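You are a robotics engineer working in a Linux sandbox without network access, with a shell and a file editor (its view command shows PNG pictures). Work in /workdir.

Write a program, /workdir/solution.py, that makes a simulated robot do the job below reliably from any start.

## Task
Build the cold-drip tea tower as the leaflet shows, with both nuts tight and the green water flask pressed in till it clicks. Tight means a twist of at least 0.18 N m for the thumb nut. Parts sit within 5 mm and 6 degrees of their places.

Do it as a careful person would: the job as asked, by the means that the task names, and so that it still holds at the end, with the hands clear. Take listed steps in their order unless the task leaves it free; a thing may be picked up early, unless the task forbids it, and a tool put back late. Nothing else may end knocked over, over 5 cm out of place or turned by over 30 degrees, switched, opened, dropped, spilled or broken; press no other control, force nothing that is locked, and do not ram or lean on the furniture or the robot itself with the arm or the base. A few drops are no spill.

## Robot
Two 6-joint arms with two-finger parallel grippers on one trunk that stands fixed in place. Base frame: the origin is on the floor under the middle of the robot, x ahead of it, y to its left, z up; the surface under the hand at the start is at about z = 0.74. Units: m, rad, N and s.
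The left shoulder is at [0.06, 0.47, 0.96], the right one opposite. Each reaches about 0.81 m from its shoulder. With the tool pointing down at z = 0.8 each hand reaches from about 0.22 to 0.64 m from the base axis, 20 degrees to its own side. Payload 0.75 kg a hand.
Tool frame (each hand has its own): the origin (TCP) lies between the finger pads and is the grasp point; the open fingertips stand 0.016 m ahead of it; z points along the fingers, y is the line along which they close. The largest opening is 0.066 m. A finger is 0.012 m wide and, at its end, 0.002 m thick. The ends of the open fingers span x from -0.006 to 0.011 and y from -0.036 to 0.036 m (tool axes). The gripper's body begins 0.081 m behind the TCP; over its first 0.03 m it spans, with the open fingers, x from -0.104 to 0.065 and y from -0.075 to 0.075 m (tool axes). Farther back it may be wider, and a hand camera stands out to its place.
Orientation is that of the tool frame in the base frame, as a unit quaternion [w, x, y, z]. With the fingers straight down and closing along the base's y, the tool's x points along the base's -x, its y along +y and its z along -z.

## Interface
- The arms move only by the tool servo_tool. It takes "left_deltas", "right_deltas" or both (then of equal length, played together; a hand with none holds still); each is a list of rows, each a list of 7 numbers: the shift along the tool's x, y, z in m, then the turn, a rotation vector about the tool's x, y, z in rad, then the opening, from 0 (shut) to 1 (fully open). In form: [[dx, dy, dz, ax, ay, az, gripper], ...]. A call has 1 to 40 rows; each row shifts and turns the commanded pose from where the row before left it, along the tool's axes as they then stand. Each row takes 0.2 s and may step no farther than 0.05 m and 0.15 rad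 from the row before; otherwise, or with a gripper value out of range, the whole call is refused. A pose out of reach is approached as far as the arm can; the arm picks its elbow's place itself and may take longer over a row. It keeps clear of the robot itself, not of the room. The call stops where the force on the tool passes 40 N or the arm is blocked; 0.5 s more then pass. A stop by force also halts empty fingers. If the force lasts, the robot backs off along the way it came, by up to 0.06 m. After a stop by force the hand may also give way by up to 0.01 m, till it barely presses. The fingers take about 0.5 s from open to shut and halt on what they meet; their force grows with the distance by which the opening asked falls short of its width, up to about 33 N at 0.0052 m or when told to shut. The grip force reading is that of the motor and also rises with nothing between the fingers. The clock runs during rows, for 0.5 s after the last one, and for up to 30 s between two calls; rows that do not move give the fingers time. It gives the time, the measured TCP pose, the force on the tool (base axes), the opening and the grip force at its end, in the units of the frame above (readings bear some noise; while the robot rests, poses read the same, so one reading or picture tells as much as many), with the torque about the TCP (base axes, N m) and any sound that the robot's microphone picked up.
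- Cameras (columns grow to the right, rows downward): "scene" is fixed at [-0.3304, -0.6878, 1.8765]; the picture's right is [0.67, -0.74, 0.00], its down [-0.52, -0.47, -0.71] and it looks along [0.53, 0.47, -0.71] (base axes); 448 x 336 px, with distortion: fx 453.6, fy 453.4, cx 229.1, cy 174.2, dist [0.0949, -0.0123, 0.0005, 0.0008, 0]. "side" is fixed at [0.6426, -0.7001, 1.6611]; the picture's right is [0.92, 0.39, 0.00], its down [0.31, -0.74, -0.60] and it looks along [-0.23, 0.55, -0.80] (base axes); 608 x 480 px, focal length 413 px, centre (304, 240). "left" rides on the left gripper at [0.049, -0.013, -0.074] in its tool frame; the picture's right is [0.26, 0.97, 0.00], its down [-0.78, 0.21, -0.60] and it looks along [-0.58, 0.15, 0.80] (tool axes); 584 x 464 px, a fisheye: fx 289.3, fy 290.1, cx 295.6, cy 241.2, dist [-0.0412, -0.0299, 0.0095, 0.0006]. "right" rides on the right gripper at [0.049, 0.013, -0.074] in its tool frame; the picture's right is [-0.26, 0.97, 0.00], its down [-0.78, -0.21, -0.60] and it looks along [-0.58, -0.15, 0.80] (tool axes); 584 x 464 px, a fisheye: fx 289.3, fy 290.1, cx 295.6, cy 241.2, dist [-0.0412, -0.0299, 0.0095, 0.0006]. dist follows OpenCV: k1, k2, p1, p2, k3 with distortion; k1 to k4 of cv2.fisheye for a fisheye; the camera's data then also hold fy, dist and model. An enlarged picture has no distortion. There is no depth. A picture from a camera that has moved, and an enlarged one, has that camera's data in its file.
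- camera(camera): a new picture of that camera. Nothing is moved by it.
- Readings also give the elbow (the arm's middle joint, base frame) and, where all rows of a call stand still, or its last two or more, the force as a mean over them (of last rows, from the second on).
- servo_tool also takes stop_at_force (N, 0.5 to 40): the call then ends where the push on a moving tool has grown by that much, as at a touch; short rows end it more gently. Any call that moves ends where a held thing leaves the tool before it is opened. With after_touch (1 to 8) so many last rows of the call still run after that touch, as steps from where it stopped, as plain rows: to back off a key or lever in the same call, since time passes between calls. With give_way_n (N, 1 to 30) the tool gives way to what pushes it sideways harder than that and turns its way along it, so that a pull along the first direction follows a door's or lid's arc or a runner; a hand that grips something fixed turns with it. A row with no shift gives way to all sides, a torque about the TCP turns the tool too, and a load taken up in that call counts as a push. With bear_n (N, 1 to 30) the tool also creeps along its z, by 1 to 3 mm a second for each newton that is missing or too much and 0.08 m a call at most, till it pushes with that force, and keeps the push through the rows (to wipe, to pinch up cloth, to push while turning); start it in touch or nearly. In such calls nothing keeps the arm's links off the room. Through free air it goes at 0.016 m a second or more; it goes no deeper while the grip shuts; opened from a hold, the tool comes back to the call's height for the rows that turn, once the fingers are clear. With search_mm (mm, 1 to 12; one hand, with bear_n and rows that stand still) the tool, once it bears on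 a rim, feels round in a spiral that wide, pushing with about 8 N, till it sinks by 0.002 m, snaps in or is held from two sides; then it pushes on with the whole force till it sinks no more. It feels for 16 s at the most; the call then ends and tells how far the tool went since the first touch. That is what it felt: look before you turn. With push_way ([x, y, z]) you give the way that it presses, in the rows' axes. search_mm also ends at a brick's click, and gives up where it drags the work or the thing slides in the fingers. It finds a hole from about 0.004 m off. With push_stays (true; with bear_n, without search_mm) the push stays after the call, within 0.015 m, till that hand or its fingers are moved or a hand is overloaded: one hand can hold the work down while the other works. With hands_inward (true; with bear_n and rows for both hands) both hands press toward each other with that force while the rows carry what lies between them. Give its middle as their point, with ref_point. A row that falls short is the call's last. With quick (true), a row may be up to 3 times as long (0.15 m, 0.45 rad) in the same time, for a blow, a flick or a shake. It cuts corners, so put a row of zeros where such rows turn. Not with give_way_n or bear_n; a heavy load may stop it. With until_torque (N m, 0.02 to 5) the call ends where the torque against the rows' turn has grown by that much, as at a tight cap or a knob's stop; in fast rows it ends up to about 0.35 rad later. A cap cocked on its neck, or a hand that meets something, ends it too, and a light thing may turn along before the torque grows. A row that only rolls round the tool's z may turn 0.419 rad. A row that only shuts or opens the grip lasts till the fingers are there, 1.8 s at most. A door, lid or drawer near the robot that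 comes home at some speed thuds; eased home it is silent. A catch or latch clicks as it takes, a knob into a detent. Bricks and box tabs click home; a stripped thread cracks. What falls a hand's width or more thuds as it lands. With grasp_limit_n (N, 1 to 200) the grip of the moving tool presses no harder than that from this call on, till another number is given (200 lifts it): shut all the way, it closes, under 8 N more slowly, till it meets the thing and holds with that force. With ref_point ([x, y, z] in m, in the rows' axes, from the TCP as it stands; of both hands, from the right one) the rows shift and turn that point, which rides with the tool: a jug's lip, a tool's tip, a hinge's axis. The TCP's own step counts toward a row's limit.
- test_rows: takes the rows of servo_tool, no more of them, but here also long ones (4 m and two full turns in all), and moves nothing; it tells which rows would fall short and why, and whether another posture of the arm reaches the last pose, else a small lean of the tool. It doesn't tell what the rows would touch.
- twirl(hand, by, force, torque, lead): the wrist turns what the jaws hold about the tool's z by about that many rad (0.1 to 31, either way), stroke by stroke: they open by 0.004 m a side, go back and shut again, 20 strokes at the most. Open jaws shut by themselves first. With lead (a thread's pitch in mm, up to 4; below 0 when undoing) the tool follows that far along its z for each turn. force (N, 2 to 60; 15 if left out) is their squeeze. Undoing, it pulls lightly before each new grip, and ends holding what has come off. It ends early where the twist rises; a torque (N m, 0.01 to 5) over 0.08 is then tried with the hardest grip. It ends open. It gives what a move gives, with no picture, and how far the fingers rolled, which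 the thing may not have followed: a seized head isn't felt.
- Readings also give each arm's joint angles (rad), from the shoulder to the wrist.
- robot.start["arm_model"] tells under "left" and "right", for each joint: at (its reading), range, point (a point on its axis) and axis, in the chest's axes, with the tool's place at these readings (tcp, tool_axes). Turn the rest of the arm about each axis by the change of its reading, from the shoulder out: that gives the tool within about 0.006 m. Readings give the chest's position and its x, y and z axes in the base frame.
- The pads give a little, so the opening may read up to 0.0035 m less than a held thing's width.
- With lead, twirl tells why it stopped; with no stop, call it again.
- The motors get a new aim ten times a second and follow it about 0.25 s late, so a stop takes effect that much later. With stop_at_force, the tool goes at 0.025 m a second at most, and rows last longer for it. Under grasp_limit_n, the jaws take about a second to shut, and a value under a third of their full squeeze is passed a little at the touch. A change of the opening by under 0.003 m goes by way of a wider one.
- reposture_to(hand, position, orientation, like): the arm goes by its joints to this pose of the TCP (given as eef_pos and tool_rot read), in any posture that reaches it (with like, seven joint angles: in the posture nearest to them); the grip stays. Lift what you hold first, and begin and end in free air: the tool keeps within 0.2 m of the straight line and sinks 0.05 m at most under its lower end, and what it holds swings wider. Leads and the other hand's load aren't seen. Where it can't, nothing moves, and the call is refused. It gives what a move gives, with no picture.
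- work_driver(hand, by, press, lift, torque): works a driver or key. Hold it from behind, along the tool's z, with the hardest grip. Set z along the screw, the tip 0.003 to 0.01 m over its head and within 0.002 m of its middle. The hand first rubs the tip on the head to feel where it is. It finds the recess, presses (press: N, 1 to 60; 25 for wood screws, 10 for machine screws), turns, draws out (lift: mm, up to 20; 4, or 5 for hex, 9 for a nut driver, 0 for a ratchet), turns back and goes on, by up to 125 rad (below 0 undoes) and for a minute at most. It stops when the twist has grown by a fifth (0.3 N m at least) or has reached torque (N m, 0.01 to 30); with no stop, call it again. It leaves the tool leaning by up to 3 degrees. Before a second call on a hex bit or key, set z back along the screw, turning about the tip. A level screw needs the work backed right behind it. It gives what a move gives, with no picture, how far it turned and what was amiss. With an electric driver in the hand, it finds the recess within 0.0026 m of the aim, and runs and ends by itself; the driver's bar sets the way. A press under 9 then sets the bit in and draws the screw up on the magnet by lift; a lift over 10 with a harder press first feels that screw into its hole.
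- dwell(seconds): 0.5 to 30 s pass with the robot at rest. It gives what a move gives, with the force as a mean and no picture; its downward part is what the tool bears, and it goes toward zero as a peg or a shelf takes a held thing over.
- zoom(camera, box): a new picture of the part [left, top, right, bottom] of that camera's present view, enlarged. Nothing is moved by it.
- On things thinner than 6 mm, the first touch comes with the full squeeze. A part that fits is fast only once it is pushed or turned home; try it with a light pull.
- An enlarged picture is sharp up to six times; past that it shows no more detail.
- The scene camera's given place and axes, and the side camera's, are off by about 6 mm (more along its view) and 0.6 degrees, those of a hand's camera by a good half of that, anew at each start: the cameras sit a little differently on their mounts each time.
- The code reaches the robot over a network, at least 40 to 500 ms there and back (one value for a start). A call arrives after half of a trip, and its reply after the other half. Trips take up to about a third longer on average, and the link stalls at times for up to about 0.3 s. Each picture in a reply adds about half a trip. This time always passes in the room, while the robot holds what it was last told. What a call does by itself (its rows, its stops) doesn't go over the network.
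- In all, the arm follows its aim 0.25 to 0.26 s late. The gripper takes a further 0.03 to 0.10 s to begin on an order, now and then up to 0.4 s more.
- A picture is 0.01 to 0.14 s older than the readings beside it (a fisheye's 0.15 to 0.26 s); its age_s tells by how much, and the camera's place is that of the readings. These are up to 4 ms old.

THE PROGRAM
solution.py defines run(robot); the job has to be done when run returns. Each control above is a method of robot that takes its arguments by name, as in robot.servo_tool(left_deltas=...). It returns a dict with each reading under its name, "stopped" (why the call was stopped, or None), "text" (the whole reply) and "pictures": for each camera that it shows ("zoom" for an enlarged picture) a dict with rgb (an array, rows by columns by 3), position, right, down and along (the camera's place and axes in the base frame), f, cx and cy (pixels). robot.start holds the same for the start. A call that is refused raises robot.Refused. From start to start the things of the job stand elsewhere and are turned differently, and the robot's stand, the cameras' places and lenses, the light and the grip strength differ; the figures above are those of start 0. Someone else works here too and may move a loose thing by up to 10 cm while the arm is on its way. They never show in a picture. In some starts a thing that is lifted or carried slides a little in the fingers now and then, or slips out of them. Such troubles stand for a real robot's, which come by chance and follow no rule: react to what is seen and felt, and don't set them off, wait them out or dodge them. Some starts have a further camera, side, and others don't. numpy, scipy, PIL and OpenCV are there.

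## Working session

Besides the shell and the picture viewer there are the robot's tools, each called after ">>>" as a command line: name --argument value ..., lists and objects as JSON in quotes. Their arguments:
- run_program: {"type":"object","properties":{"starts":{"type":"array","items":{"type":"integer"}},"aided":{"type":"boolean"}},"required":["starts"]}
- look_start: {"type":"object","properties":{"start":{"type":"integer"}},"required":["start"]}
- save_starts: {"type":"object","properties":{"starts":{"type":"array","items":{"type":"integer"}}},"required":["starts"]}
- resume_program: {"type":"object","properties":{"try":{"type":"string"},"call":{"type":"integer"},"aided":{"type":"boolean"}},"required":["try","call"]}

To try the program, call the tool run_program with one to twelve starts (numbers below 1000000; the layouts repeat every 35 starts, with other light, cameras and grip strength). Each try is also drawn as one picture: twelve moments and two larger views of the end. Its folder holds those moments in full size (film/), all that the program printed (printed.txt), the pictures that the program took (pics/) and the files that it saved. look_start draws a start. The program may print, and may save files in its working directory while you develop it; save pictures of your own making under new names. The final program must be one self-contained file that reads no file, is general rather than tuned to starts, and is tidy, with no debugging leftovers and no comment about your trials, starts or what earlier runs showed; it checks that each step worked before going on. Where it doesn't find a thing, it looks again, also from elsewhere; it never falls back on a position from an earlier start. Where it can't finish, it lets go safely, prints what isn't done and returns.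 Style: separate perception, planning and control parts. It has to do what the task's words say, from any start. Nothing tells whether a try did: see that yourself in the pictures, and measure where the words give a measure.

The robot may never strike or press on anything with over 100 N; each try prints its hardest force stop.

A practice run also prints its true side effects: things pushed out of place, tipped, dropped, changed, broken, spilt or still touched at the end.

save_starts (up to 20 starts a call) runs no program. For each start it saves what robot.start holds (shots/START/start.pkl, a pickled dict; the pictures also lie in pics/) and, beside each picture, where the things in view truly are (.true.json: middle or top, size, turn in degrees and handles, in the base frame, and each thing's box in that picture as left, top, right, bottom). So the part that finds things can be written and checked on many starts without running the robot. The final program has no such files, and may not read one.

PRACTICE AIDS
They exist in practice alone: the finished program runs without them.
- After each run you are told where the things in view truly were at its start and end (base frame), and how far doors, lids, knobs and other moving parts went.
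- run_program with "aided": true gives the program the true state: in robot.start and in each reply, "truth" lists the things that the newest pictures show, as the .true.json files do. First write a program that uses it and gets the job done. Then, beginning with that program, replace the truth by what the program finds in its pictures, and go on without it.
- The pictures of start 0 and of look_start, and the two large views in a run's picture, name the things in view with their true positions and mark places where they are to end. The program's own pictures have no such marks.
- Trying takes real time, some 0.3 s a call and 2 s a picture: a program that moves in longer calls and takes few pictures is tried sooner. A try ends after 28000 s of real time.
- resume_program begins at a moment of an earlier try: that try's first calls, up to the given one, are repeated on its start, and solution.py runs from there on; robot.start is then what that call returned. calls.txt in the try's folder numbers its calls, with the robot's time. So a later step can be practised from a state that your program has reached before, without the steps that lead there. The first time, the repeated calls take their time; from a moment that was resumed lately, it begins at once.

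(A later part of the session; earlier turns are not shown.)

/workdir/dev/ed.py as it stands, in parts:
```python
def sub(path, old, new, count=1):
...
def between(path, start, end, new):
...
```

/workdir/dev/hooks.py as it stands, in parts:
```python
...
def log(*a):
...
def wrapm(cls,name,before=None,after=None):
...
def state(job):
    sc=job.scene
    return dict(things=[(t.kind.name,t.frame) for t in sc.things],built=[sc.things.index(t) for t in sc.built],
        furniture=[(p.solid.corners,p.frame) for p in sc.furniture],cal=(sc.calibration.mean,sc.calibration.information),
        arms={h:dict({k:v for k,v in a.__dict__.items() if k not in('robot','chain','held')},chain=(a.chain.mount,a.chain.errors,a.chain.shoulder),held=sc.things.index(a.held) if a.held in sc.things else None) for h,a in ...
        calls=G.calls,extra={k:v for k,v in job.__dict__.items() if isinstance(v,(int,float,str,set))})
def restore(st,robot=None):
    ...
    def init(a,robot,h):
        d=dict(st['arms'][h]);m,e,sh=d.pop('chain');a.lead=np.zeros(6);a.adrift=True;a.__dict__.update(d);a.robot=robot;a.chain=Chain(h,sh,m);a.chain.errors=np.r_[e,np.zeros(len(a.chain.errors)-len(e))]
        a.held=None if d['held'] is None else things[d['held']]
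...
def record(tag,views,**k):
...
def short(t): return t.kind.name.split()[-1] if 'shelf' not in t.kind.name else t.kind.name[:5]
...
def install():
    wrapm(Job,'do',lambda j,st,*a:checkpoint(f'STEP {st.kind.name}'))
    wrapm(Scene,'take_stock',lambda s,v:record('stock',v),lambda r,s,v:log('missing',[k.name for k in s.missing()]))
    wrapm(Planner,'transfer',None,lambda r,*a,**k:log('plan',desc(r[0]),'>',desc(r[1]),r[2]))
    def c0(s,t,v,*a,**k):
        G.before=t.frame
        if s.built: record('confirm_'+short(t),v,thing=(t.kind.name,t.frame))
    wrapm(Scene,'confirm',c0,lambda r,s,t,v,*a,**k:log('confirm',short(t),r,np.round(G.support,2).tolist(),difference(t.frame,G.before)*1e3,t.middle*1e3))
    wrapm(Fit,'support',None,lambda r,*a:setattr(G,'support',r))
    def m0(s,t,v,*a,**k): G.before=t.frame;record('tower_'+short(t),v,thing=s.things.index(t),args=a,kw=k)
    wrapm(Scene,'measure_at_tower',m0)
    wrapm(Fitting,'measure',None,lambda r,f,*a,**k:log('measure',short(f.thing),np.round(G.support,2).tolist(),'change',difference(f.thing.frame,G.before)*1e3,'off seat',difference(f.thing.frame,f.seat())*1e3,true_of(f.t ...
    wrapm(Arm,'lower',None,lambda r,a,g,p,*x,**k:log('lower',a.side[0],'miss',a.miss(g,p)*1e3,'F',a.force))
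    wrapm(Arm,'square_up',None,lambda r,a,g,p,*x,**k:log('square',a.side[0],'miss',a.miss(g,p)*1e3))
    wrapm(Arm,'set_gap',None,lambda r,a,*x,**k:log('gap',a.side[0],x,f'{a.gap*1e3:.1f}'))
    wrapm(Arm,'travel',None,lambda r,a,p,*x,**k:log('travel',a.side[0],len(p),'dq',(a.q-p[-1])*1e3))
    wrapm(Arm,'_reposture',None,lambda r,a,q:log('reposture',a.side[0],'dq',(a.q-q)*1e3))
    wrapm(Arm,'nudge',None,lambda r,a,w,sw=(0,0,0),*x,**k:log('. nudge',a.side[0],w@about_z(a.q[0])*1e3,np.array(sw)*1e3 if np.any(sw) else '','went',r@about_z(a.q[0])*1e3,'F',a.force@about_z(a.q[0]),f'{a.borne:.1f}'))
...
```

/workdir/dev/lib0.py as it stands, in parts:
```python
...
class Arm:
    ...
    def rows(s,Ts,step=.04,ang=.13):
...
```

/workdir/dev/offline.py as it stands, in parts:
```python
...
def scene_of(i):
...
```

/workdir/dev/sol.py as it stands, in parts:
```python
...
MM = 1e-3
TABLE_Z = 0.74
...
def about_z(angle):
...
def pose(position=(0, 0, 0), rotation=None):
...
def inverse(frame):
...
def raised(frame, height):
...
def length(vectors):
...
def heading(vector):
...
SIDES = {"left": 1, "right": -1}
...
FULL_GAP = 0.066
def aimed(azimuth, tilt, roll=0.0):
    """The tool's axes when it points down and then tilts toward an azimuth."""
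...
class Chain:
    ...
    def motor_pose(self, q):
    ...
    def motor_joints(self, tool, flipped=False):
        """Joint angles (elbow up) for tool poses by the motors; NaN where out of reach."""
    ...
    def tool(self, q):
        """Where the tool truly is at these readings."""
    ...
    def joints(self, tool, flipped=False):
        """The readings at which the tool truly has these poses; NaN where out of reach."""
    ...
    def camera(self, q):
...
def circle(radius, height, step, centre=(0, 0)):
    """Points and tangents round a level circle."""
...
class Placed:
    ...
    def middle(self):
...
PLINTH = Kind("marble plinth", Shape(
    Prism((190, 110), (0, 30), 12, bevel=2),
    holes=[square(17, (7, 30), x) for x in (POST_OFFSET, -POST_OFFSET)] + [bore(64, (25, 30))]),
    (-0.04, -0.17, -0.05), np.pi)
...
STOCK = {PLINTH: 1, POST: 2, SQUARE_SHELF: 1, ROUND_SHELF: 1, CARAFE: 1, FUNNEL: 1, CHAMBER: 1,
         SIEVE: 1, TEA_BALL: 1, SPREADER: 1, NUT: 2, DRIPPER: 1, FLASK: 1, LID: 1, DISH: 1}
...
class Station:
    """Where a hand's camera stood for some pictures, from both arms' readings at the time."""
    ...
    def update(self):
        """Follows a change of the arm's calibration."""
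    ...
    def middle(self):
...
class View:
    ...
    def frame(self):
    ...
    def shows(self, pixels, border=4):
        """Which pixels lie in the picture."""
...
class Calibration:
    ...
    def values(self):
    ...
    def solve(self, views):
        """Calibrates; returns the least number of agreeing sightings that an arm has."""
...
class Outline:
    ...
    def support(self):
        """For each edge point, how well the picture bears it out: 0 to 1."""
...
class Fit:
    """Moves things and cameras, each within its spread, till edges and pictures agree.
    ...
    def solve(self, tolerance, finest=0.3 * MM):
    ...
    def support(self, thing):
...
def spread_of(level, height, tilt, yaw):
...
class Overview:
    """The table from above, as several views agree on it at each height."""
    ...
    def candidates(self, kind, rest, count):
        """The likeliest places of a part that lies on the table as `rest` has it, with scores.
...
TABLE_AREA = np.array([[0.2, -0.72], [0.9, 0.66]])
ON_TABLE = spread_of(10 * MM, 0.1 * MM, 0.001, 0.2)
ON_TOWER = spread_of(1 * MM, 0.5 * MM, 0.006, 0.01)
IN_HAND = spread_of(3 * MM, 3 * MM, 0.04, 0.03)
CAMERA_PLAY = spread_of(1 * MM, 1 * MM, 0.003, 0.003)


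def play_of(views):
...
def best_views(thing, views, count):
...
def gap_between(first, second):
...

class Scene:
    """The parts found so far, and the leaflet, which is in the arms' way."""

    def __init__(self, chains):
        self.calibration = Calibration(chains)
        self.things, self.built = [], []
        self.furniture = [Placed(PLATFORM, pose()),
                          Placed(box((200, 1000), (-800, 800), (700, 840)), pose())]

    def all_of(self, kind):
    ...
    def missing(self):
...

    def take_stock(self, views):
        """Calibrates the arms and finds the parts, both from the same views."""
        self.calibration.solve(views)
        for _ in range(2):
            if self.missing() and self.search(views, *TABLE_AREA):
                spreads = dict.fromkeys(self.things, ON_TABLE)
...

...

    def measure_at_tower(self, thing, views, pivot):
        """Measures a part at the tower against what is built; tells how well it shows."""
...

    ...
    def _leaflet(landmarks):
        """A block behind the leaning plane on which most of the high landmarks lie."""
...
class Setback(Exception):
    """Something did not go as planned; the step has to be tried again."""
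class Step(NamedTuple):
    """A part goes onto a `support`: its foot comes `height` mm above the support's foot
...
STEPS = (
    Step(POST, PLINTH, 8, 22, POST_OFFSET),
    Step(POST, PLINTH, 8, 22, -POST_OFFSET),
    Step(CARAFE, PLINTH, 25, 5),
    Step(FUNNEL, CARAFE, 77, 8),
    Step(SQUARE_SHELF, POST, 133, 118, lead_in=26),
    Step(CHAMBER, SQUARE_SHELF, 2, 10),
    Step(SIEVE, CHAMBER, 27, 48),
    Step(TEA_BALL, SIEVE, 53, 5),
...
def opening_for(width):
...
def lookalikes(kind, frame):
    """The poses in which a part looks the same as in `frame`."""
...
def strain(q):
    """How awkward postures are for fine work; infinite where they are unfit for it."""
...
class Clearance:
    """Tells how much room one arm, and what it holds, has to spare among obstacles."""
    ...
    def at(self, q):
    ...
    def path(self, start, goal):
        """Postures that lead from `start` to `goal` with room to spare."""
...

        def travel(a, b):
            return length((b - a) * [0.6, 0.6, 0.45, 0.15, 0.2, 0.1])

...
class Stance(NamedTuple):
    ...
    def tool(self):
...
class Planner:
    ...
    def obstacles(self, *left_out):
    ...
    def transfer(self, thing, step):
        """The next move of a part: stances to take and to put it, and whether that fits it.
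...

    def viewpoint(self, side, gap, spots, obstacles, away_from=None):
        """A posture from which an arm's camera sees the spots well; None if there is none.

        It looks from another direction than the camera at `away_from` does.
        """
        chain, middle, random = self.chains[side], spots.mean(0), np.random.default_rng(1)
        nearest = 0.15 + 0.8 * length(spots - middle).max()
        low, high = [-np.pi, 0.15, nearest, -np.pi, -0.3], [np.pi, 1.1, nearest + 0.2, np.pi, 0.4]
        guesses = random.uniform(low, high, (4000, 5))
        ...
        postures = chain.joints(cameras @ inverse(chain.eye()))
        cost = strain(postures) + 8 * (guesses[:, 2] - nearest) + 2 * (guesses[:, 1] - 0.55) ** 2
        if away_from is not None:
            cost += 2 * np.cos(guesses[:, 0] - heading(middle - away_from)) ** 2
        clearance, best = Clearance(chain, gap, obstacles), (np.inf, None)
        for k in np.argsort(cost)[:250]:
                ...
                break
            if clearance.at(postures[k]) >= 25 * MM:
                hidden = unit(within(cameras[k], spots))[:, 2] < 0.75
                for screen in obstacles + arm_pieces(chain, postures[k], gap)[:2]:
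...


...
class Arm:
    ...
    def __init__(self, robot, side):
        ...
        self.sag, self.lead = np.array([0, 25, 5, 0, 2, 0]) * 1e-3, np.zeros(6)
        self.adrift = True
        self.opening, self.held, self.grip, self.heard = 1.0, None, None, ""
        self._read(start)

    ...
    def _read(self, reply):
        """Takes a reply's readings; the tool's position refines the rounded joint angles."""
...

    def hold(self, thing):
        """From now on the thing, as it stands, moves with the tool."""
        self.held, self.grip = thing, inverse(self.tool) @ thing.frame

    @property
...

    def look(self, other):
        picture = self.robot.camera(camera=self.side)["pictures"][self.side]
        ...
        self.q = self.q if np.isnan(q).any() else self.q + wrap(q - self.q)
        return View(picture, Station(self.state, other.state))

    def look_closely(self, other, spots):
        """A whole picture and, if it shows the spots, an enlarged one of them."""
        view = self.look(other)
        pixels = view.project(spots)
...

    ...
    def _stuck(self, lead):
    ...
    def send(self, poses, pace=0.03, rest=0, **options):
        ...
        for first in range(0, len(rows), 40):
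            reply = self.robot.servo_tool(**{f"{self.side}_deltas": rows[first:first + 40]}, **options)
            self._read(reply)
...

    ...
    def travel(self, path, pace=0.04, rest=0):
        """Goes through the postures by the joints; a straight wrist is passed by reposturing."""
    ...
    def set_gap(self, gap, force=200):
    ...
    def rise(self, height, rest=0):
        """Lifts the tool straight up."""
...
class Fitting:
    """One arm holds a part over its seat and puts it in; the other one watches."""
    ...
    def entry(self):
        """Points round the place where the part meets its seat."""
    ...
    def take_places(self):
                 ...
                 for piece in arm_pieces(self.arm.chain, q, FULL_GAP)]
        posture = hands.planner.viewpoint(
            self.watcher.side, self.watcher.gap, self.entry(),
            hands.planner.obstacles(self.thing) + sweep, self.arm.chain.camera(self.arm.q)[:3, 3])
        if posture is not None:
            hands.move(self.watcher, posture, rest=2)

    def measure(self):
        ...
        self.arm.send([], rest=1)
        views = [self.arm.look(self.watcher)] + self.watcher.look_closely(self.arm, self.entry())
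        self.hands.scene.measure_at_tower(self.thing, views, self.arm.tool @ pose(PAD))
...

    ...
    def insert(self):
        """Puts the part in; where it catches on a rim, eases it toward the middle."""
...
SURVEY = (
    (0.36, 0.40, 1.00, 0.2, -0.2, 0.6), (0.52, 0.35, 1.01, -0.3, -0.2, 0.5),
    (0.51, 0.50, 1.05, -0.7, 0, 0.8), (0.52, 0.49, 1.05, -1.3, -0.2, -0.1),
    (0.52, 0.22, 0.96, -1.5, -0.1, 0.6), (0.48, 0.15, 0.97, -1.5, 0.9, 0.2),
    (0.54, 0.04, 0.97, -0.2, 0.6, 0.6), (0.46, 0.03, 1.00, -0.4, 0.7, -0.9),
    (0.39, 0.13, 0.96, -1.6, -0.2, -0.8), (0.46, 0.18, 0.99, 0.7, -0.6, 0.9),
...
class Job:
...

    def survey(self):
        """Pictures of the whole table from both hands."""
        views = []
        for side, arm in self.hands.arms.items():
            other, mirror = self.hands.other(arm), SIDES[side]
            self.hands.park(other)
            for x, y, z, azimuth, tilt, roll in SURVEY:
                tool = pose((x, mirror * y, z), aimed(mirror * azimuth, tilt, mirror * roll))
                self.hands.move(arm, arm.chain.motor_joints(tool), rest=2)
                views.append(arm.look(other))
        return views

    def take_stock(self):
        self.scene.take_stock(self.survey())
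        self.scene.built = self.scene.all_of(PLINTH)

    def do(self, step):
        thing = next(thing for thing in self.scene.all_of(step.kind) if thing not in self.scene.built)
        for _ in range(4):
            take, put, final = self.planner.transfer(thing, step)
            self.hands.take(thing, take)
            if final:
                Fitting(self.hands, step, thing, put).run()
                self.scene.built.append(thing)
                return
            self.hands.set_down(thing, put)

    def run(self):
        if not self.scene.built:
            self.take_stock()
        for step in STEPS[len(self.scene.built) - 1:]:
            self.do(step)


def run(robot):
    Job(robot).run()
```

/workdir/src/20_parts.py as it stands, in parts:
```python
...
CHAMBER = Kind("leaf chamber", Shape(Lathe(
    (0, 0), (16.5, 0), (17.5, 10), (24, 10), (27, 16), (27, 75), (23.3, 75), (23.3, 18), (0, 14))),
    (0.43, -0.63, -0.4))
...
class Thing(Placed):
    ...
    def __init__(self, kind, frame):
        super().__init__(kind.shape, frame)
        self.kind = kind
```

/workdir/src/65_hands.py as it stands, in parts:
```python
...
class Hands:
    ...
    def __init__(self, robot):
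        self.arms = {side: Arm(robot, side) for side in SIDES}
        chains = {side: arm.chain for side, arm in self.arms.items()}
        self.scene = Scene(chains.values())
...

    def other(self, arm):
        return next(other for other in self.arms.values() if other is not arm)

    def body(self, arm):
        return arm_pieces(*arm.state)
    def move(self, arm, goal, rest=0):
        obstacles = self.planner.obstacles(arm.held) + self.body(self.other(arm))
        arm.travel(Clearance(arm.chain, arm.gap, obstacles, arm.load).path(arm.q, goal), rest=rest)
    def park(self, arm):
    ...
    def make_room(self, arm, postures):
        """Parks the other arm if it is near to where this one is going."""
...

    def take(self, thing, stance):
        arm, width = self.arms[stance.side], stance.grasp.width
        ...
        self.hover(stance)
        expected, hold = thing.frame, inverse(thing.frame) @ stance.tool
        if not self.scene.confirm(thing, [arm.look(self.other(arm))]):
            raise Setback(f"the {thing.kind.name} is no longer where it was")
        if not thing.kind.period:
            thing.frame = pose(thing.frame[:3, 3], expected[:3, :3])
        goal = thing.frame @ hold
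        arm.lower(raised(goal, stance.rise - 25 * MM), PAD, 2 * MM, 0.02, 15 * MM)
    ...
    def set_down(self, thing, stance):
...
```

```bash
cd /workdir; cat > /tmp/e1.py <<'EOF'
from ed import *
# ---- scene
sub('40','ON_TOWER = ','FALLEN = spread_of(10 * MM, 2 * MM, 0.05, 0.2)\nON_TOWER = ')
between('40','    def take_stock(self','    def measure_at_tower(','''    def forget(self, thing):
        for things in (self.things, self.built):
            if thing in things:
                things.remove(thing)

    def take_stock(self, views):
        """Calibrates the arms and finds the parts, both from the same views."""
        self.calibration.solve(views)
        for _ in range(2):
            if self.missing() and self.search(views, *TABLE_AREA):
                spreads = dict.fromkeys(self.things, ON_TABLE)
                Fit(self.things, views, self.things, spreads, self.calibration).solve(2 * MM)
        self.furniture[1:] = [self._leaflet(self.calibration.landmarks)]

    def search(self, views, low, high, fallen=False):
        """Looks for the missing parts in an area of the table; returns those it finds."""
        overview, found = Overview(views, low, high), []
        guesses = [guess for kind in dict.fromkeys(self.missing())
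                   for rest in (kind.rests if fallen else [kind.rest])
                   for guess in overview.candidates(kind, rest, 3 * STOCK[kind])]
        guesses = [thing for score, thing in sorted(guesses, key=lambda guess: -guess[0]) if score > 0.15]
        while guesses := [guess for guess in guesses if guess.kind in self.missing()
                          and not any(overlap(guess, other) for other in self.things)]:
            rivals = [guess for guess in guesses if guess is guesses[0]
                      or fallen and guess.kind is guesses[0].kind and overlap(guess, guesses[0])]
            shares = [self.refit(rival, best_views(rival, views, 6)) for rival in rivals]
            if max(shares) > SHOWS:
                found.append(rivals[np.argmax(shares)])
                self.things.append(found[-1])
            guesses = [guess for guess in guesses if guess not in rivals]
        return found

    def refit(self, thing, views):
        """Measures a loose part anew; tells how well it shows."""
        laid_out = np.allclose(thing.frame[2], raised(thing.kind.rest, TABLE_Z)[2], atol=0.003)
        spread, before = ON_TABLE if laid_out else FALLEN, thing.frame
        Fit([thing], views, self.things, {thing: spread}).solve(2.5 * MM, 1 * MM)
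        share, points = Fit([thing], views, self.things,
                            {thing: spread, **play_of(views)}).solve(1 * MM).support(thing)
        thing.spin_like(before)
        for view in views:
            view.station.update()
        return share * (points >= 20)

    def confirm(self, thing, views):
        """Tells whether a loose part is about where it was; if so, it is measured anew."""
        before = thing.frame
        if self.refit(thing, views) < SHOWS:
            thing.frame = before
        return thing.frame is not before

''')
sub('40','''class Scene:''','''def overlap(first, second):
    return (length(first.middle - second.middle) < first.solid.reach + second.solid.reach
            and min(gap_between(first, second), gap_between(second, first)) < -0.5 * MM)


class Scene:''')
sub('40','CAMERA_PLAY = spread_of(1 * MM, 1 * MM, 0.003, 0.003)\n','CAMERA_PLAY = spread_of(1 * MM, 1 * MM, 0.003, 0.003)\nSHOWS = 0.45\n')
sub('20','''        self.kind = kind
''','''        self.kind = kind

    def spin_like(self, frame):
        """Turns a round part about its own axis till it is as near to `frame` as may be."""
        if not self.kind.period:
            self.frame = self.frame @ pose(rotation=about_z(heading(frame[:3, 0] @ self.frame[:3, :3])))
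''')
# ---- planner
sub('50','''    def viewpoint(self, side, gap, spots, obstacles, away_from=None):
        """A posture from which an arm's camera sees the spots well; None if there is none.

        It looks from another direction than the camera at `away_from` does.
        """''','''    def viewpoint(self, side, gap, spots, obstacles, azimuths, slope):
        """The cost and the posture of a good view of the spots; no posture if there is none.

        The camera should look along one of the azimuths, and down at about that slope.
        """''')
sub('50','[-np.pi, 0.15, nearest, -np.pi, -0.3], [np.pi, 1.1, nearest + 0.2, np.pi, 0.4]','[-np.pi, slope - 0.4, nearest, -np.pi, -0.3], [np.pi, slope + 0.5, nearest + 0.2, np.pi, 0.4]')
sub('50','''2 * (guesses[:, 1] - 0.55) ** 2
        if away_from is not None:
            cost += 2 * np.cos(guesses[:, 0] - heading(middle - away_from)) ** 2
''','''2 * (guesses[:, 1] - slope) ** 2
        cost += 2.5 * (1 - np.cos(guesses[:, :1] - azimuths).max(1))
''')
sub('50','''postures[k]
        return best[1]''','''postures[k]
        return best''')
# ---- control
sub('60','''        self.adrift = True
        self.opening, self.held, self.grip, self.heard = 1.0, None, None, ""''','''        self.partner, self.adrift, self.heard = None, True, ""
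        self.opening, self.held, self.grip, self.held_gap = 1.0, None, None, 0.0''')
sub('60','''    def hold(self, thing):
        """From now on the thing, as it stands, moves with the tool."""
        self.held, self.grip = thing, inverse(self.tool) @ thing.frame
''','''    def _check(self, reply):
        """Takes in a reply for both arms; a stop or a lost part is a setback."""
        trouble = reply["stopped"] or "out of reach" * ("out of reach" in reply["text"])
        for arm in (self, self.partner):
            arm._read(reply)
        if trouble:
            self.command, self.lead = self.chain.motor_pose(self.q), self._stuck(self.sag)
            self.adrift = self.partner.adrift = True
        for arm in (self, self.partner):
            if arm.held and (arm.gap < 0.6 * arm.held_gap or f"{arm.side} hand): the held thing left" in trouble):
                arm.held, trouble = None, f"the {arm.held.kind.name} slipped out of the fingers"
        if trouble:
            raise Setback(trouble)

    def hold(self, thing):
        """From now on the thing, as it stands, moves with the tool."""
        self.held, self.grip, self.held_gap = thing, inverse(self.tool) @ thing.frame, self.gap
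''')
sub('60','def look(self, other):','def look(self):')
sub('60','Station(self.state, other.state)','Station(self.state, self.partner.state)')
sub('60','def look_closely(self, other, spots):','def look_closely(self, spots):')
sub('60','self.look(other)','self.look()')
between('60','            reply = self.robot.servo_tool(','    def travel(','''            self._check(self.robot.servo_tool(**{f"{self.side}_deltas": rows[first:first + 40]}, **options))

    def _reposture(self, q):
        goal = self.chain.motor_pose(q)
        orientation = np.roll(Rotation.from_matrix(goal[:3, :3]).as_quat(), 1)
        try:
            reply = self.robot.reposture_to(
                hand=self.side, position=goal[:3, 3].tolist(), orientation=orientation.tolist(),
                like=np.insert(q * self.signs, 2, 0).tolist())
        except self.robot.Refused as refusal:
            raise Setback(f"the {self.side} arm can't change its posture: {refusal}") from None
        self.command, self.adrift = goal, False
        self._check(reply)

''')
# ---- hands
sub('65','''        chains = {side''','''        for arm, partner in itertools.permutations(self.arms.values()):
            arm.partner = partner
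        chains = {side''')
between('65','    def other(self, arm):','    def body(','')
sub('65','self.other(arm)','arm.partner',0)
sub('65','arm.look(arm.partner)','arm.look()',0)
sub('65','''        expected, hold = thing.frame, inverse(thing.frame) @ stance.tool''','''        hold = inverse(thing.frame) @ stance.tool''')
sub('65','''        if not thing.kind.period:
            thing.frame = pose(thing.frame[:3, 3], expected[:3, :3])
''','')
open('src/65_hands.py','a').close()
sub('65','''    def take(self, thing, stance):''','''    def views_round(self, place, radius):
        """Pictures of the table round a place, from several sides."""
        spots, views = circle(radius, TABLE_Z + 20 * MM, radius / 3, place[:2])[0], []
        for azimuth in np.arange(5) * 2 * np.pi / 5:
            offers = {arm: self.planner.viewpoint(arm.side, arm.gap, spots, self.planner.obstacles(), [azimuth], 1.05)
                      for arm in self.arms.values()}
            arm = min(offers, key=lambda arm: offers[arm][0])
            if offers[arm][1] is not None:
                self.make_room(arm, [offers[arm][1]])
                self.move(arm, offers[arm][1], rest=2)
                views.append(arm.look())
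        return views

    def take(self, thing, stance):''')
# ---- job
sub('70','''        posture = hands.planner.viewpoint(
            self.watcher.side, self.watcher.gap, self.entry(),
            hands.planner.obstacles(self.thing) + sweep, self.arm.chain.camera(self.arm.q)[:3, 3])
''','''        sight = heading(self.thing.middle - self.arm.chain.camera(self.arm.q)[:3, 3])
        _, posture = hands.planner.viewpoint(
            self.watcher.side, self.watcher.gap, self.entry(),
            hands.planner.obstacles(self.thing) + sweep, [sight - np.pi / 2, sight + np.pi / 2], 0.55)
''')
sub('70','self.arm.look(self.watcher)] + self.watcher.look_closely(self.arm, self.entry())','self.arm.look()] + self.watcher.look_closely(self.entry())')
between('70','    def survey(self):','def run(robot)','''    def survey(self):
        """Pictures of the whole table from both hands."""
        views = []
        for side, arm in self.hands.arms.items():
            self.hands.park(arm.partner)
            clearance, mirror = Clearance(arm.chain, arm.gap, self.planner.obstacles()), SIDES[side]
            for x, y, z, azimuth, tilt, roll in SURVEY:
                q = arm.chain.motor_joints(pose((x, mirror * y, z), aimed(mirror * azimuth, tilt, mirror * roll)))
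                if clearance.at(q) > 20 * MM:
                    self.hands.move(arm, q, rest=2)
                    views.append(arm.look())
        return views

    def take_stock(self):
        self.scene.take_stock(self.survey())
        self.scene.built = self.scene.all_of(PLINTH)

    def loose(self, kind):
        return [thing for thing in self.scene.all_of(kind) if thing not in self.scene.built]

    def find_again(self, thing):
        """Looks for a part that has fallen or been moved: first near where it was."""
        place = thing.middle[:2]
        self.scene.forget(thing)
        if not self.scene.search(self.hands.views_round(place, 0.1), place - 0.25, place + 0.25, fallen=True):
            self.scene.search(self.survey(), *TABLE_AREA, fallen=True)

    def recover(self, thing, stance):
        """Gets the hand clear after a setback, and finds the part again."""
        arm = self.hands.arms[stance.side]
        if arm.held:
            raise RuntimeError("still held")
        arm.set_gap(opening_for(stance.grasp.width))
        arm.rise(50 * MM)
        self.find_again(thing)

    def do(self, step):
        for _ in range(5):
            thing = self.loose(step.kind)[0]
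            take, put, final = self.planner.transfer(thing, step)
            try:
                self.hands.take(thing, take)
                if final:
                    Fitting(self.hands, step, thing, put).run()
                    self.scene.built.append(thing)
                    return
                self.hands.set_down(thing, put)
            except Setback as setback:
                print(f"Trying again: {setback}")
                self.recover(thing, take)
        raise RuntimeError("gave up")

    def run(self):
        if not self.scene.built:
            self.take_stock()
        for step in STEPS[len(self.scene.built) - 1:]:
            self.do(step)


''')
sub('dev/hooks.py',"not in('robot','chain','held')","not in('robot','chain','held','partner')")
sub('dev/hooks.py',"a.adrift=True;","a.adrift=True;a.held_gap=0;")
sub('dev/hooks.py',"    wrapm(Fit,'support'","""    def s0(s,v,*a,**k):
        if s.built: record('search',v,args=a,kw=k)
    wrapm(Scene,'search',s0,lambda r,s,*a,**k:s.built and log('search',[(short(t),t.middle*1e3,int(np.degrees(np.arccos(t.frame[2,2]*.999999)))) for t in r]))
    wrapm(Fit,'support'""")
EOF
./p /tmp/e1.py; cat > solution.py <<'EOF'
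import sys; sys.path.insert(0,'/workdir/dev')
import hooks
from hooks import *
def body(job):
    a=job.hands.arms['left'];th=a.held;a.held=None;a.adrift=True
    a.set_gap(FULL_GAP);a.rise(.05);job.find_again(th)
    for st in STEPS[len(job.scene.built)-1:10]: job.do(st)
def run(robot): hooks.run(robot,'/workdir/runs/015_start12/ck/327.pkl',body)
EOF
./p -c "import hooks"
```

```text
(no output)
```

>>> resume_program --try "015_start12" --call 327 --aided true

```text
start 12: the program ran to its end; ended at 427 s after 24 calls; force stops 0; side effects: tower chamber is still touched; picture: runs/016_start12/film.png
truly, at the start (base frame, m): tower post middle [0.441, 0.09, 0.751], turned -92.0 degrees; tower post middle [0.442, 0.152, 0.751], turned -92.0 degrees; square-holed shelf middle [0.441, -0.219, 0.746], turned -8.0 degrees; round-holed shelf middle [0.666, -0.319, 0.746], turned -2.0 degrees; glass carafe middle [0.575, 0.23, 0.782], turned 151.0 degrees; china funnel middle [0.524, 0.36, 0.75], turned -11.0 degrees; leaf chamber middle [0.314, 0.234, 0.777], turned -116.0 degrees; tall sieve middle [0.35, 0.368, 0.769], turned -74.0 degrees; rolled tea ball middle [0.608, -0.119, 0.754], turned 166.0 degrees; drip spreader middle [0.287, -0.245, 0.748], turned -104.0 degrees; brass dripper middle [0.383, -0.429, 0.76], turned 11.0 degrees; walnut lid middle [0.519, -0.446, 0.753], turned 31.0 degrees; thumb nut middle [0.38, 0.026, 0.753], turned 85.0 degrees; thumb nut middle [0.305, 0.019, 0.753], turned -164.0 degrees; green water flask middle [0.66, -0.428, 0.784], turned -151.0 degrees; tiny dish middle [0.31, -0.125, 0.746], turned -90.0 degrees
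truly, at the end (base frame, m): tower post middle [0.48, -0.118, 0.885], turned 179.0 degrees; tower post middle [0.48, 0.018, 0.885], turned 180.0 degrees; square-holed shelf middle [0.48, -0.05, 0.886], turned 90.0 degrees; round-holed shelf middle [0.666, -0.319, 0.746], turned -2.0 degrees; glass carafe middle [0.48, -0.051, 0.808], turned 119.0 degrees; china funnel middle [0.481, -0.051, 0.852], turned -71.0 degrees; leaf chamber middle [0.315, 0.235, 0.831], turned -115.0 degrees; tall sieve middle [0.35, 0.368, 0.769], turned -74.0 degrees; rolled tea ball middle [0.608, -0.119, 0.754], turned 166.0 degrees; drip spreader middle [0.287, -0.245, 0.748], turned -104.0 degrees; brass dripper middle [0.383, -0.429, 0.76], turned 11.0 degrees; walnut lid middle [0.519, -0.446, 0.753], turned 31.0 degrees; thumb nut middle [0.38, 0.026, 0.753], turned 85.0 degrees; thumb nut middle [0.305, 0.019, 0.753], turned -164.0 degrees; green water flask middle [0.66, -0.428, 0.784], turned -151.0 degrees; marble plinth middle [0.48, -0.05, 0.755], turned -90.0 degrees
else job.run()
         ~~~~^^^^^
  File "solution.py", line 7, in body
    for st in STEPS[len(job.scene.built)-1:10]: job.do(st)
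                                                ~~~~~~^^^^
  File "/workdir/dev/hooks.py", line 34, in f
    try: r=old(*a,**k)
           ~~~^^^^^^^^
  File "/workdir/dev/sol.py", line 2118, in do
    Fitting(self.hands, step, thing, put).run()
    ~~~~~~~^^^^^^^^^^^^^^^^^^^^^^^^^^^^^^
  File "/workdir/dev/sol.py", line 1945, in __init__
    self.watcher = hands.other(self.arm)
                   ^^^^^^^^^^^
AttributeError: 'Hands' object has no attribute 'other'
```

```bash
cd /workdir; ./lg 016 | grep -v nudge | head -22; sed -i 's/hands.other(self.arm)/self.arm.partner/' src/70_job.py; sed -n '322,332p' runs/016*/calls.txt
```

```text
 328 383 gap l (0.066,) 65.9
 331 386 reposture l dq [-1.1 21.6 1 0.1 0.3 1.5]
 332 390 travel l 1 dq [2.8 -11.9 6.8 0.1 -2.2 -1.6]
 334 394 travel l 1 dq [0.2 8.9 2.2 0.1 -1.9 0.5]
 336 399 travel l 1 dq [0.2 5.4 -2.7 2.5 1.5 -0.6]
 338 403 travel l 1 dq [1.1 -7.5 -0.7 2.9 2.2 3]
 340 411 travel l 1 dq [-1.7 -6.7 0.9 2.1 -4.3 -4.4]
 341 411 search [('chamber', array([311 , 239.6, 777.5]), 0)]
 341 411 CHECKPOINT STEP leaf chamber real 94 cpu 3
 341 411 plan l c0.1 t-60 at [318 246 800] q[-0.2 0.7 1.9 -0.9 1.4 -0.4] > l c0.7 t-60 at [472 -40 942] q[-1.1 0.7 1.2 1.1 0.8 1.7] True
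 342 419 travel l 1 dq [1.7 10.5 -5.5 1.6 -2.8 3.9]
 343 419 confirm chamber True [0.86, 171.0] [-0.6 0 -0 -0.1 0.2 -0] [310.4 239.6 777.4]
 345 420 lower l miss [-0.7 0.4 0.4 2 -11.7 -0.7] F [-2.5 1.1 1.3]
 348 423 lower l miss [-0.2 0.1 0.1 7.6 -12.1 8.1] F [-3.3 0.8 2.5]
 349 425 gap l (0, 200) 53.2
 351 427 Traceback (most recent call last):
 File "/workdir/dev/hooks.py", line 107, in run
 try: body(job) if body else job.run()
 ~~~~^^^^^
 File "solution.py", line 7, in body
 for st in STEPS[len(job.scene.built)-1:10]: job.do(st)
 ~~~~~~^^^^
322 373.2 s servo_tool
323 374.0 s servo_tool
324 375.6 s servo_tool
325 376.4 s servo_tool
326 377.8 s servo_tool
327 381.8 s servo_tool
328 383.0 s servo_tool
329 383.8 s servo_tool
330 385.2 s servo_tool
331 386.2 s reposture_to
332 390.4 s servo_tool
```

```bash
cd /workdir; cat > solution.py <<'EOF'
import sys; sys.path.insert(0,'/workdir/dev')
import hooks
from hooks import *
def body(job):
    for st in STEPS[len(job.scene.built)-1:10]: job.do(st)
def run(robot): hooks.run(robot,'/workdir/runs/016_start12/ck/341.pkl',body)
EOF
./p -c "import hooks"
```

```text
(no output)
```

>>> resume_program --try "016_start12" --call 341 --aided true

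```text
start 12: the program ran to its end; ended at 682 s after 242 calls; force stops 0; side effects: none; picture: runs/017_start12/film.png
truly, at the start (base frame, m): tower post middle [0.441, 0.09, 0.751], turned -92.0 degrees; tower post middle [0.442, 0.152, 0.751], turned -92.0 degrees; square-holed shelf middle [0.441, -0.219, 0.746], turned -8.0 degrees; round-holed shelf middle [0.666, -0.319, 0.746], turned -2.0 degrees; glass carafe middle [0.575, 0.23, 0.782], turned 151.0 degrees; china funnel middle [0.524, 0.36, 0.75], turned -11.0 degrees; leaf chamber middle [0.314, 0.234, 0.777], turned -116.0 degrees; tall sieve middle [0.35, 0.368, 0.769], turned -74.0 degrees; rolled tea ball middle [0.608, -0.119, 0.754], turned 166.0 degrees; drip spreader middle [0.287, -0.245, 0.748], turned -104.0 degrees; brass dripper middle [0.383, -0.429, 0.76], turned 11.0 degrees; walnut lid middle [0.519, -0.446, 0.753], turned 31.0 degrees; thumb nut middle [0.38, 0.026, 0.753], turned 85.0 degrees; thumb nut middle [0.305, 0.019, 0.753], turned -164.0 degrees; green water flask middle [0.66, -0.428, 0.784], turned -151.0 degrees; tiny dish middle [0.31, -0.125, 0.746], turned -90.0 degrees
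truly, at the end (base frame, m): tower post middle [0.48, -0.118, 0.884], turned 180.0 degrees; tower post middle [0.48, 0.018, 0.884], turned 180.0 degrees; square-holed shelf middle [0.48, -0.05, 0.886], turned 90.0 degrees; round-holed shelf middle [0.479, -0.051, 1.004], turned 90.0 degrees; glass carafe middle [0.48, -0.051, 0.808], turned 119.0 degrees; china funnel middle [0.481, -0.051, 0.852], turned -71.0 degrees; leaf chamber middle [0.481, -0.05, 0.914], turned 6.0 degrees; tall sieve middle [0.481, -0.05, 0.933], turned -167.0 degrees; rolled tea ball middle [0.48, -0.05, 0.922], turned 171.0 degrees; drip spreader middle [0.481, -0.049, 0.964], turned 71.0 degrees; brass dripper middle [0.383, -0.429, 0.76], turned 11.0 degrees; walnut lid middle [0.519, -0.446, 0.753], turned 31.0 degrees; thumb nut middle [0.38, 0.026, 0.753], turned 85.0 degrees; thumb nut middle [0.305, 0.019, 0.753], turned -164.0 degrees; green water flask middle [0.66, -0.428, 0.784], turned -151.0 degrees; marble plinth middle [0.48, -0.05, 0.755], turned -90.0 degrees
```

```bash
cd /workdir; ./lg 017 | grep -vE "nudge|travel|repos"
```

```text
 341 0 CHECKPOINT STEP leaf chamber real 15 cpu 1
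 341 0 plan l c0.1 t-60 at [318 246 800] q[-0.2 0.7 1.9 -0.9 1.4 -0.4] > l c0.7 t-60 at [472 -40 942] q[-1.1 0.7 1.2 1.1 0.8 1.7] True
 343 417 confirm chamber True [0.87, 170.0] [-0.5 0.1 -0 -0.1 0.2 -0] [310.4 239.7 777.4]
 345 419 lower l miss [-0.3 0.8 0 1.9 -10.5 1.7] F [-2.7 1.3 1.5]
 348 421 lower l miss [0.2 0.1 0.7 6.8 -12.8 7] F [-2.4 1.3 2.6]
 349 423 gap l (0, 200) 53.1
 359 442 measure chamber [0.8, 413.0] change [-0.7 0.5 0.3 0.2 -3.7 -0.3] off seat [-3.6 2.5 24.6 20.4 23.6 -0] true [477 -48 943] y6.0 t2
 363 446 lower l miss [-0.5 -0.5 0.7 -3 4.4 0.7] F [-0.3 1.3 0.6]
 367 447 measure chamber [0.77, 425.0] change [0.1 -1.3 -0.1 -8.1 0.9 -1.9] off seat [0.4 -1.3 14.1 -4.8 -3.4 0] true [480 -50 933] y6.0 t0
 374 453 lower l miss [0.4 -0.3 0.2 -0.8 3.6 -0.2] F [-0.3 -1 1]
 381 459 lower l miss [-1.5 0.5 -3.8 5.6 14.2 6.4] F [-1.1 1 4.1]
 385 460 measure chamber [0.85, 386.0] change [-1.3 0.6 -0.1 6.6 13.8 -0.9] off seat [-0.3 0.9 -4.3 0.2 -0.6 0] true [480 -50 915] y5.0 t0
 387 463 gap l (0.066,) 66.0
 393 466 measure chamber [0.82, 392.0] change [0.8 -0.9 -2.8 -0.4 -17.1 -0] off seat [1.1 0 -4.3 -1.7 -11.8 -0] true [481 -50 914] y5.0 t0
 393 466 CHECKPOINT STEP sieve real 70 cpu 7
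 393 466 plan l c0.1 t-60 at [343 363 799] q[-0.8 0.7 1.9 0.7 1.4 0.5] > l c0.7 t-60 at [472 -40 963] q[-1.1 0.7 1.1 1 0.8 1.7] True
 395 473 confirm sieve True [0.78, 253.0] [0.2 0.4 -0 -0.1 0.1 -0] [344.9 374.2 768.9]
 397 475 lower l miss [-0.4 -0.1 0.3 -1 -3.6 -5] F [-1.5 2 1.3]
 399 476 lower l miss [-0.2 0.7 -0.4 -0.7 -3.3 -5.5] F [-2.2 1.8 1.8]
 400 477 gap l (0, 200) 52.5
 409 495 measure sieve [0.83, 587.0] change [0.3 -0.4 0.4 0.1 -5 0.2] off seat [2.2 -1.2 73.3 -0.5 -0.9 0] true [483 -52 1006] y-167.0 t0
 411 498 lower l miss [0.4 0.3 0.5 -1.5 -5.6 2.6] F [2.8 -6.7 0.8]
 415 499 measure sieve [0.81, 661.0] change [-0.5 -0.5 0.3 -3.2 2.9 -0.4] off seat [-0.7 -0.9 52.9 -2.2 8.2 -0] true [480 -51 986] y-167.0 t0
 420 504 lower l miss [0.4 0.2 -0.5 8.6 -0.3 -0.9] F [-1.2 2.8 -0.9]
 423 506 lower l miss [0.5 -0.6 0.3 16.4 2 -1.5] F [2.2 -4.6 -0.1]
 429 511 lower l miss [-0.4 0.1 0.4 14.6 11.8 4.6] F [0.4 0 1.2]
 434 515 lower l miss [-2.1 0.5 -8.1 12.7 25.1 8.3] F [-0.7 -1.1 6.3]
 438 516 measure sieve [0.86, 629.0] change [-2.2 0.4 -0 12.3 30.4 1.4] off seat [0.2 -0.2 0.4 -0.4 3.5 0] true [482 -51 933] y-167.0 t0
 440 520 gap l (0.066,) 66.2
 446 522 measure sieve [0.83, 587.0] change [1.2 -0.2 -0.6 8.9 -15.4 -0.4] off seat [1.1 0.5 0.3 9.2 -3.7 0] true [481 -50 933] y-167.0 t0
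 446 522 CHECKPOINT STEP tea ball real 130 cpu 14
 446 522 plan r c1.0 t40 at [608 -114 764] q[0.4 1 1 0.7 0.7 -1.4] > r c1.0 t40 at [482 -47 982] q[0.7 0.5 1.3 0.5 0.9 -0.9] True
 448 530 confirm ball True [0.98, 39.0] [-0.5 -0.7 0 0 -0 -0] [608.6 -110.4 753.4]
 450 532 lower r miss [0.1 -1 2.2 -1 -5.3 -2] F [4.8 1.9 -2]
 453 535 lower r miss [-0.6 -0.3 -0.3 -4.5 0.8 -2.9] F [-4.8 -2.3 1.4]
 454 537 gap r (0, 10) 26.1
 463 555 measure ball [0.79, 77.0] change [0.5 2.8 1.7 0.4 0 0.1] off seat [-3.7 -0.5 30.4 -9.6 12.1 -0] true [478 -51 1001] y170.0 t2
 469 561 lower r miss [0.3 0.2 5.5 5.5 -1.2 1] F [4.8 3.3 -0.2]
 473 562 measure ball [0.76, 77.0] change [-0.5 -0.2 -0.1 -0.1 -0 -0.1] off seat [-0.9 -0.7 4.6 -5.7 1.5 0] true [480 -51 975] y170.0 t2
 474 564 lower r miss [0.3 0.1 -0.4 -0.3 9.1 1.7] F [3.4 3 1.2]
 476 566 gap r (0.047,) 47.0
 478 568 CHECKPOINT STEP drip spreader real 177 cpu 17
 478 568 plan r c0.3 t-40 at [299 -239 761] q[0.6 0.7 1.7 0.3 1.3 0.3] > r c0.6 t-40 at [473 -42 977] q[1 0.6 1.2 -0.7 1.1 -2] True
 480 575 confirm spreader True [0.88, 178.0] [0.8 0.3 0 -0 -0 0] [290.4 -239.7 748.5]
 482 576 lower r miss [0.1 -0.6 0.3 0.3 -7.5 1.4] F [-2.4 -1.4 1.1]
 484 578 lower r miss [0.1 -0.1 0.2 2.8 -6.6 4.5] F [-2.1 -2.2 1.4]
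 485 580 gap r (0, 200) 50.3
 494 599 measure spreader [0.82, 392.0] change [-0.7 -0.7 1.3 -35.2 2.6 0.5] off seat [-1.6 0.2 27.3 -38.2 17.2 -0] true [480 -50 991] y71.0 t1
 496 602 lower r miss [0.3 0.4 -0.5 0.6 -4.6 -2.1] F [2.6 5.8 -0.5]
 500 602 measure spreader [0.82, 394.0] change [0.1 -1 0.1 -10.3 -3.3 0.1] off seat [-0.1 -1.7 11.7 -10.5 1.1 0] true [481 -51 976] y71.0 t2
 502 606 lower r miss [0.2 -0.2 0.9 -5.7 7.9 3.4] F [3 3.8 0.5]
 506 607 measure spreader [0.82, 393.0] change [0.1 -0.9 0 -5.5 6.8 -0] off seat [0 -0.9 9.9 1.7 -1.5 -0] true [481 -50 974] y70.0 t2
 513 614 lower r miss [-0 -0.1 -0.1 -10.6 6.6 -6.9] F [-1.1 -1.2 -1]
 515 615 lower r miss [-2.5 -0 -9.5 -13.8 28.3 -1.2] F [1.4 2.8 9]
 519 616 measure spreader [0.82, 396.0] change [-0.5 -0.7 -0.5 -4.5 14.5 -0.1] off seat [1.7 -0.7 1.1 9.9 -13.9 0] true [483 -50 966] y71.0 t3
 521 620 gap r (0.066,) 66.1
 527 623 measure spreader [0.87, 398.0] change [0.5 -0.6 -6.1 -21.8 2.2 0.5] off seat [-0.1 -0.3 -0.4 -8.4 6.8 -0] true [481 -49 964] y71.0 t0
 527 623 CHECKPOINT STEP round-holed shelf real 272 cpu 27
 527 623 plan r c1.5 t40 at [665 -309 760] q[0.3 0.9 1.4 -0.9 0.3 1.1] > r c0.3 t40 at [481 -46 1018] q[0.6 0.6 1 0.6 1.2 -1.1] True
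 529 631 confirm round True [0.87, 234.0] [0.2 0.6 -0 -0 0.6 0.9] [669.6 -308.4 745.8]
 531 633 lower r miss [1 0.3 0 2.7 -19 7.7] F [-3.4 -1.1 1.7]
 533 634 lower r miss [0.1 -0.2 0.8 3.1 -18.8 8.4] F [-3.9 -1.4 1.8]
 534 636 gap r (0, 200) 55.1
 543 653 measure round [0.86, 705.0] change [0 0.9 1 6.8 7.3 0.2] off seat [-1 0.5 47.6 8.2 11.1 22.3] true [479 -49 1050] y91.0 t0
 545 656 lower r miss [-0.4 0.1 -0.8 2.2 -1.2 7.5] F [5.9 3.4 2.4]
 549 657 measure round [0.81, 675.0] change [-0.6 -0.3 1 0.5 -21.6 5.7] off seat [-0.9 -0.1 32.9 -1.1 -19.6 5.2] true [480 -50 1035] y89.0 t0
 551 660 lower r miss [0 0 -0.2 -2 -4.1 1] F [-6.4 -3.3 -3]
 555 661 measure round [0.83, 673.0] change [-0.3 -0.5 -1.2 -1.3 31 -1.3] off seat [-0.4 -0.4 29.7 0.4 35.7 -2.1] true [481 -50 1032] y89.0 t1
 557 664 lower r miss [-0.6 0.1 3.9 -1.3 3 1.2] F [5.9 4.7 1.4]
 561 665 measure round [0.85, 660.0] change [0 -0.1 -0.6 -1 -1 0.7] off seat [0.1 0.2 26.2 0.4 -4.4 -3.3] true [481 -50 1029] y89.0 t1
 565 670 lower r miss [0 -0.8 0.9 -0.8 6.1 7.1] F [6 3.4 0.6]
 566 671 lower r miss [0.4 -0.4 1.2 0.5 6.2 7.2] F [5.4 3.3 1.2]
 571 675 lower r miss [1.8 -0.3 -9 -13.6 19.6 8.6] F [5 3.8 4.3]
 575 675 measure round [0.88, 540.0] change [0.7 -0.3 -0.7 -13.3 -1.2 0.2] off seat [-0.7 0 0.6 1.7 -19.9 -8.3] true [478 -50 1004] y89.0 t2
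 577 679 gap r (0.066,) 66.0
 583 681 measure round [0.86, 688.0] change [0 -0.5 -0.2 1.4 41.8 14.1] off seat [-1.1 -0.3 0.9 2.3 23.1 -2.4] true [479 -51 1004] y90.0 t0
 583 681 CHECKPOINT END real 354 cpu 37
```

```bash
cd /workdir; ./p dev/show.py 017_start12 367 583 big zoom full
```

```text
(no output)
```

View /tmp/a.png

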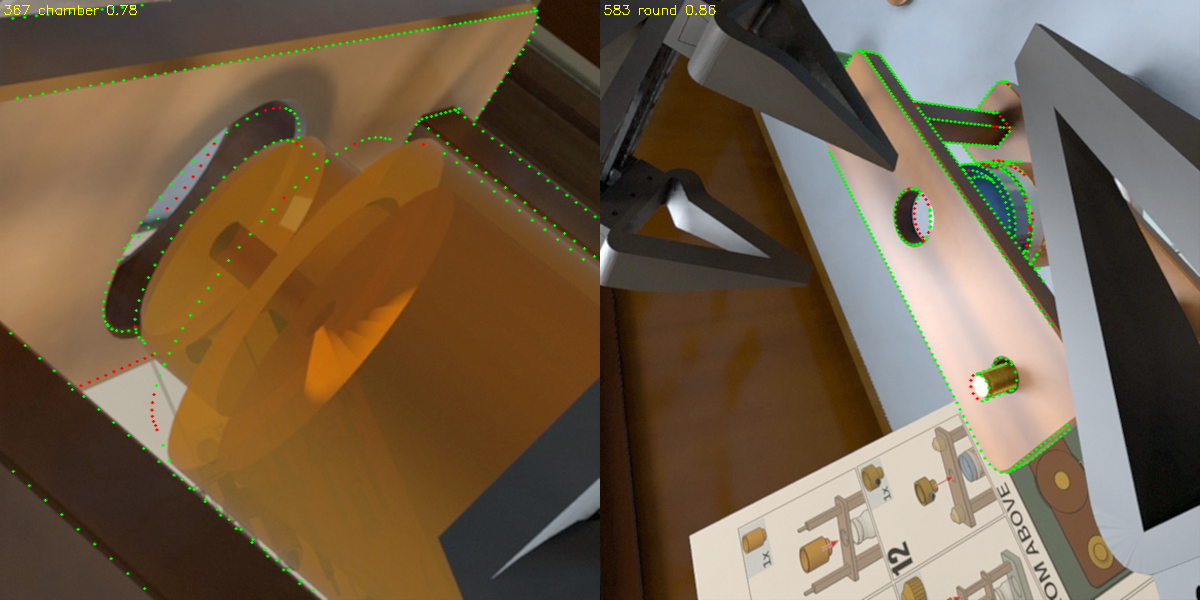

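```bash
cd /workdir; cat > /tmp/e1.py <<'EOF'
from ed import *
sub('20','(0, 0), (16.5, 0), (17.5, 10), (24, 10), (27, 16), (27, 75), (23.3, 75), (23.3, 18), (0, 14))','(0, 0), (17, 0), (17, 14), (27, 14), (27, 74), (23.3, 74), (23.3, 18), (0, 18))')
sub('50','Step(CHAMBER, SQUARE_SHELF, 2, 10)','Step(CHAMBER, SQUARE_SHELF, -2, 14)')
sub('50','Step(SIEVE, CHAMBER, 27, 48)','Step(SIEVE, CHAMBER, 26.5, 48)')
EOF
./p /tmp/e1.py; cat > /tmp/t.py <<'EOF'
from offline import *
seen=set()
for i in range(20):
    sc,C=scene_of(i);P=Planner(sc,C);key=tuple(sc.built[0].frame[:2,3].round(2))
    if key in seen: continue
    seen.add(key);out=''
    for a in (68,-68):
        f=sc.built[0].frame@pose([a*MM,0,.008+.268]);best={}
        for side in C:
            for k,g in enumerate(GRASPS[NUT]):
              for fl in (0,1):
                s=strain(C[side].joints(lookalikes(NUT,f)@g.frame,fl));ok=np.r_[s,s]<2.2
                run=max([len(list(v)) for b,v in itertools.groupby(ok) if b]+[1])
                t=abs(k*10-90);best[t]=max(best.get(t,(0,'')),(min(run-1,24)*15,side[0]+'-+'[k>9]+'F'*fl))
        out+=' | '+' '.join(f'{t}:{v[0]}{v[1]}' for t,v in sorted(best.items()) if v[0])
    print(i,np.array(key),out)
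EOF
./p /tmp/t.py
```

```text
0 [ 0.48 -0.05]  | 10:105r+ 20:135r+ 30:150r+ 40:165r- 50:165r- 60:75r- 70:165r- 80:165r- 90:165r- | 30:60l+ 40:90l+ 50:120l+ 60:105r-F 70:45r-F 80:135l- 90:135l+F
1 [0.53 0.05]  | 40:60r+ 50:90r+ 60:90r+ 70:45r-F 80:120r+F 90:120r+F | 20:75l+ 30:105l- 40:135l-F 50:135l-F 60:135l+F 70:60l-F 80:135l-F 90:150l-
2 [ 0.53 -0.1 ]  | 10:75r+ 20:120r+ 30:135r+ 40:150r+ 50:150r- 60:60r-F 70:75r- 80:165r- 90:150r+F | 30:30r+ 40:75r+ 50:90r+ 60:105r- 70:45r-F 80:120r- 90:120r+F
4 [ 0.58 -0.1 ]  | 20:30r+ 30:90r+ 40:120r+ 50:120r+ 60:45r-F 70:60r-F 80:150r+F 90:150r+F | 40:15r+ 50:75r-F 60:75r-F 70:30r-F 80:105r-F 90:105r-F
5 [ 0.48 -0.1 ]  | 0:330r- 10:225r+ 20:195r+ 30:195r- 40:195r- 50:180r- 60:90r- 70:195r- 80:195r- 90:195r- | 30:90r+ 40:105r+ 50:120r+ 60:105l-F 70:60r-F 80:135r+F 90:135r+F
6 [ 0.58 -0.15]  | 20:90r+ 30:120r+ 40:135r- 50:135r-F 60:60r-F 70:60r-F 80:150r-F 90:150r- | 30:15r- 40:75r- 50:105r-F 60:105r-F 70:30r-F 80:105r-F 90:105r-F
7 [ 0.53 -0.15]  | 0:60r- 10:165r+ 20:165r+ 30:165r+ 40:180r+ 50:180r+ 60:75r- 70:75r- 80:150r+F 90:150r+F | 30:75r+ 40:105r- 50:120r-F 60:135r-F 70:60r-F 80:135r-F 90:135r-F
8 [0.53 0.  ]  | 30:75r+ 40:105r- 50:105r-F 60:120r-F 70:60r-F 80:135r-F 90:135r-F | 30:75l+ 40:105l- 50:105l-F 60:120l-F 70:60l-F 80:135l-F 90:135l-F
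9 [0.48 0.05]  | 30:60r+ 40:90r+ 50:120r+ 60:105l-F 70:45r-F 80:135r- 90:135r+F | 10:105l+ 20:135l+ 30:150l+ 40:165l- 50:165l- 60:75l- 70:165l- 80:165l- 90:165l-
14 [0.58 0.05]  | 50:60r- 60:75r-F 70:30r-F 80:90r-F 90:105r- | 30:60l+ 40:90l+ 50:105l-F 60:120l-F 70:45l-F 80:120l-F 90:135l-F
18 [0.48 0.  ]  | 20:90r+ 30:120r+ 40:120r+ 50:135r+ 60:75l-F 70:60r-F 80:150r+F 90:150r+F | 20:90l+ 30:120l+ 40:120l+ 50:135l+ 60:75r-F 70:60l-F 80:150l+F 90:150l+F
```

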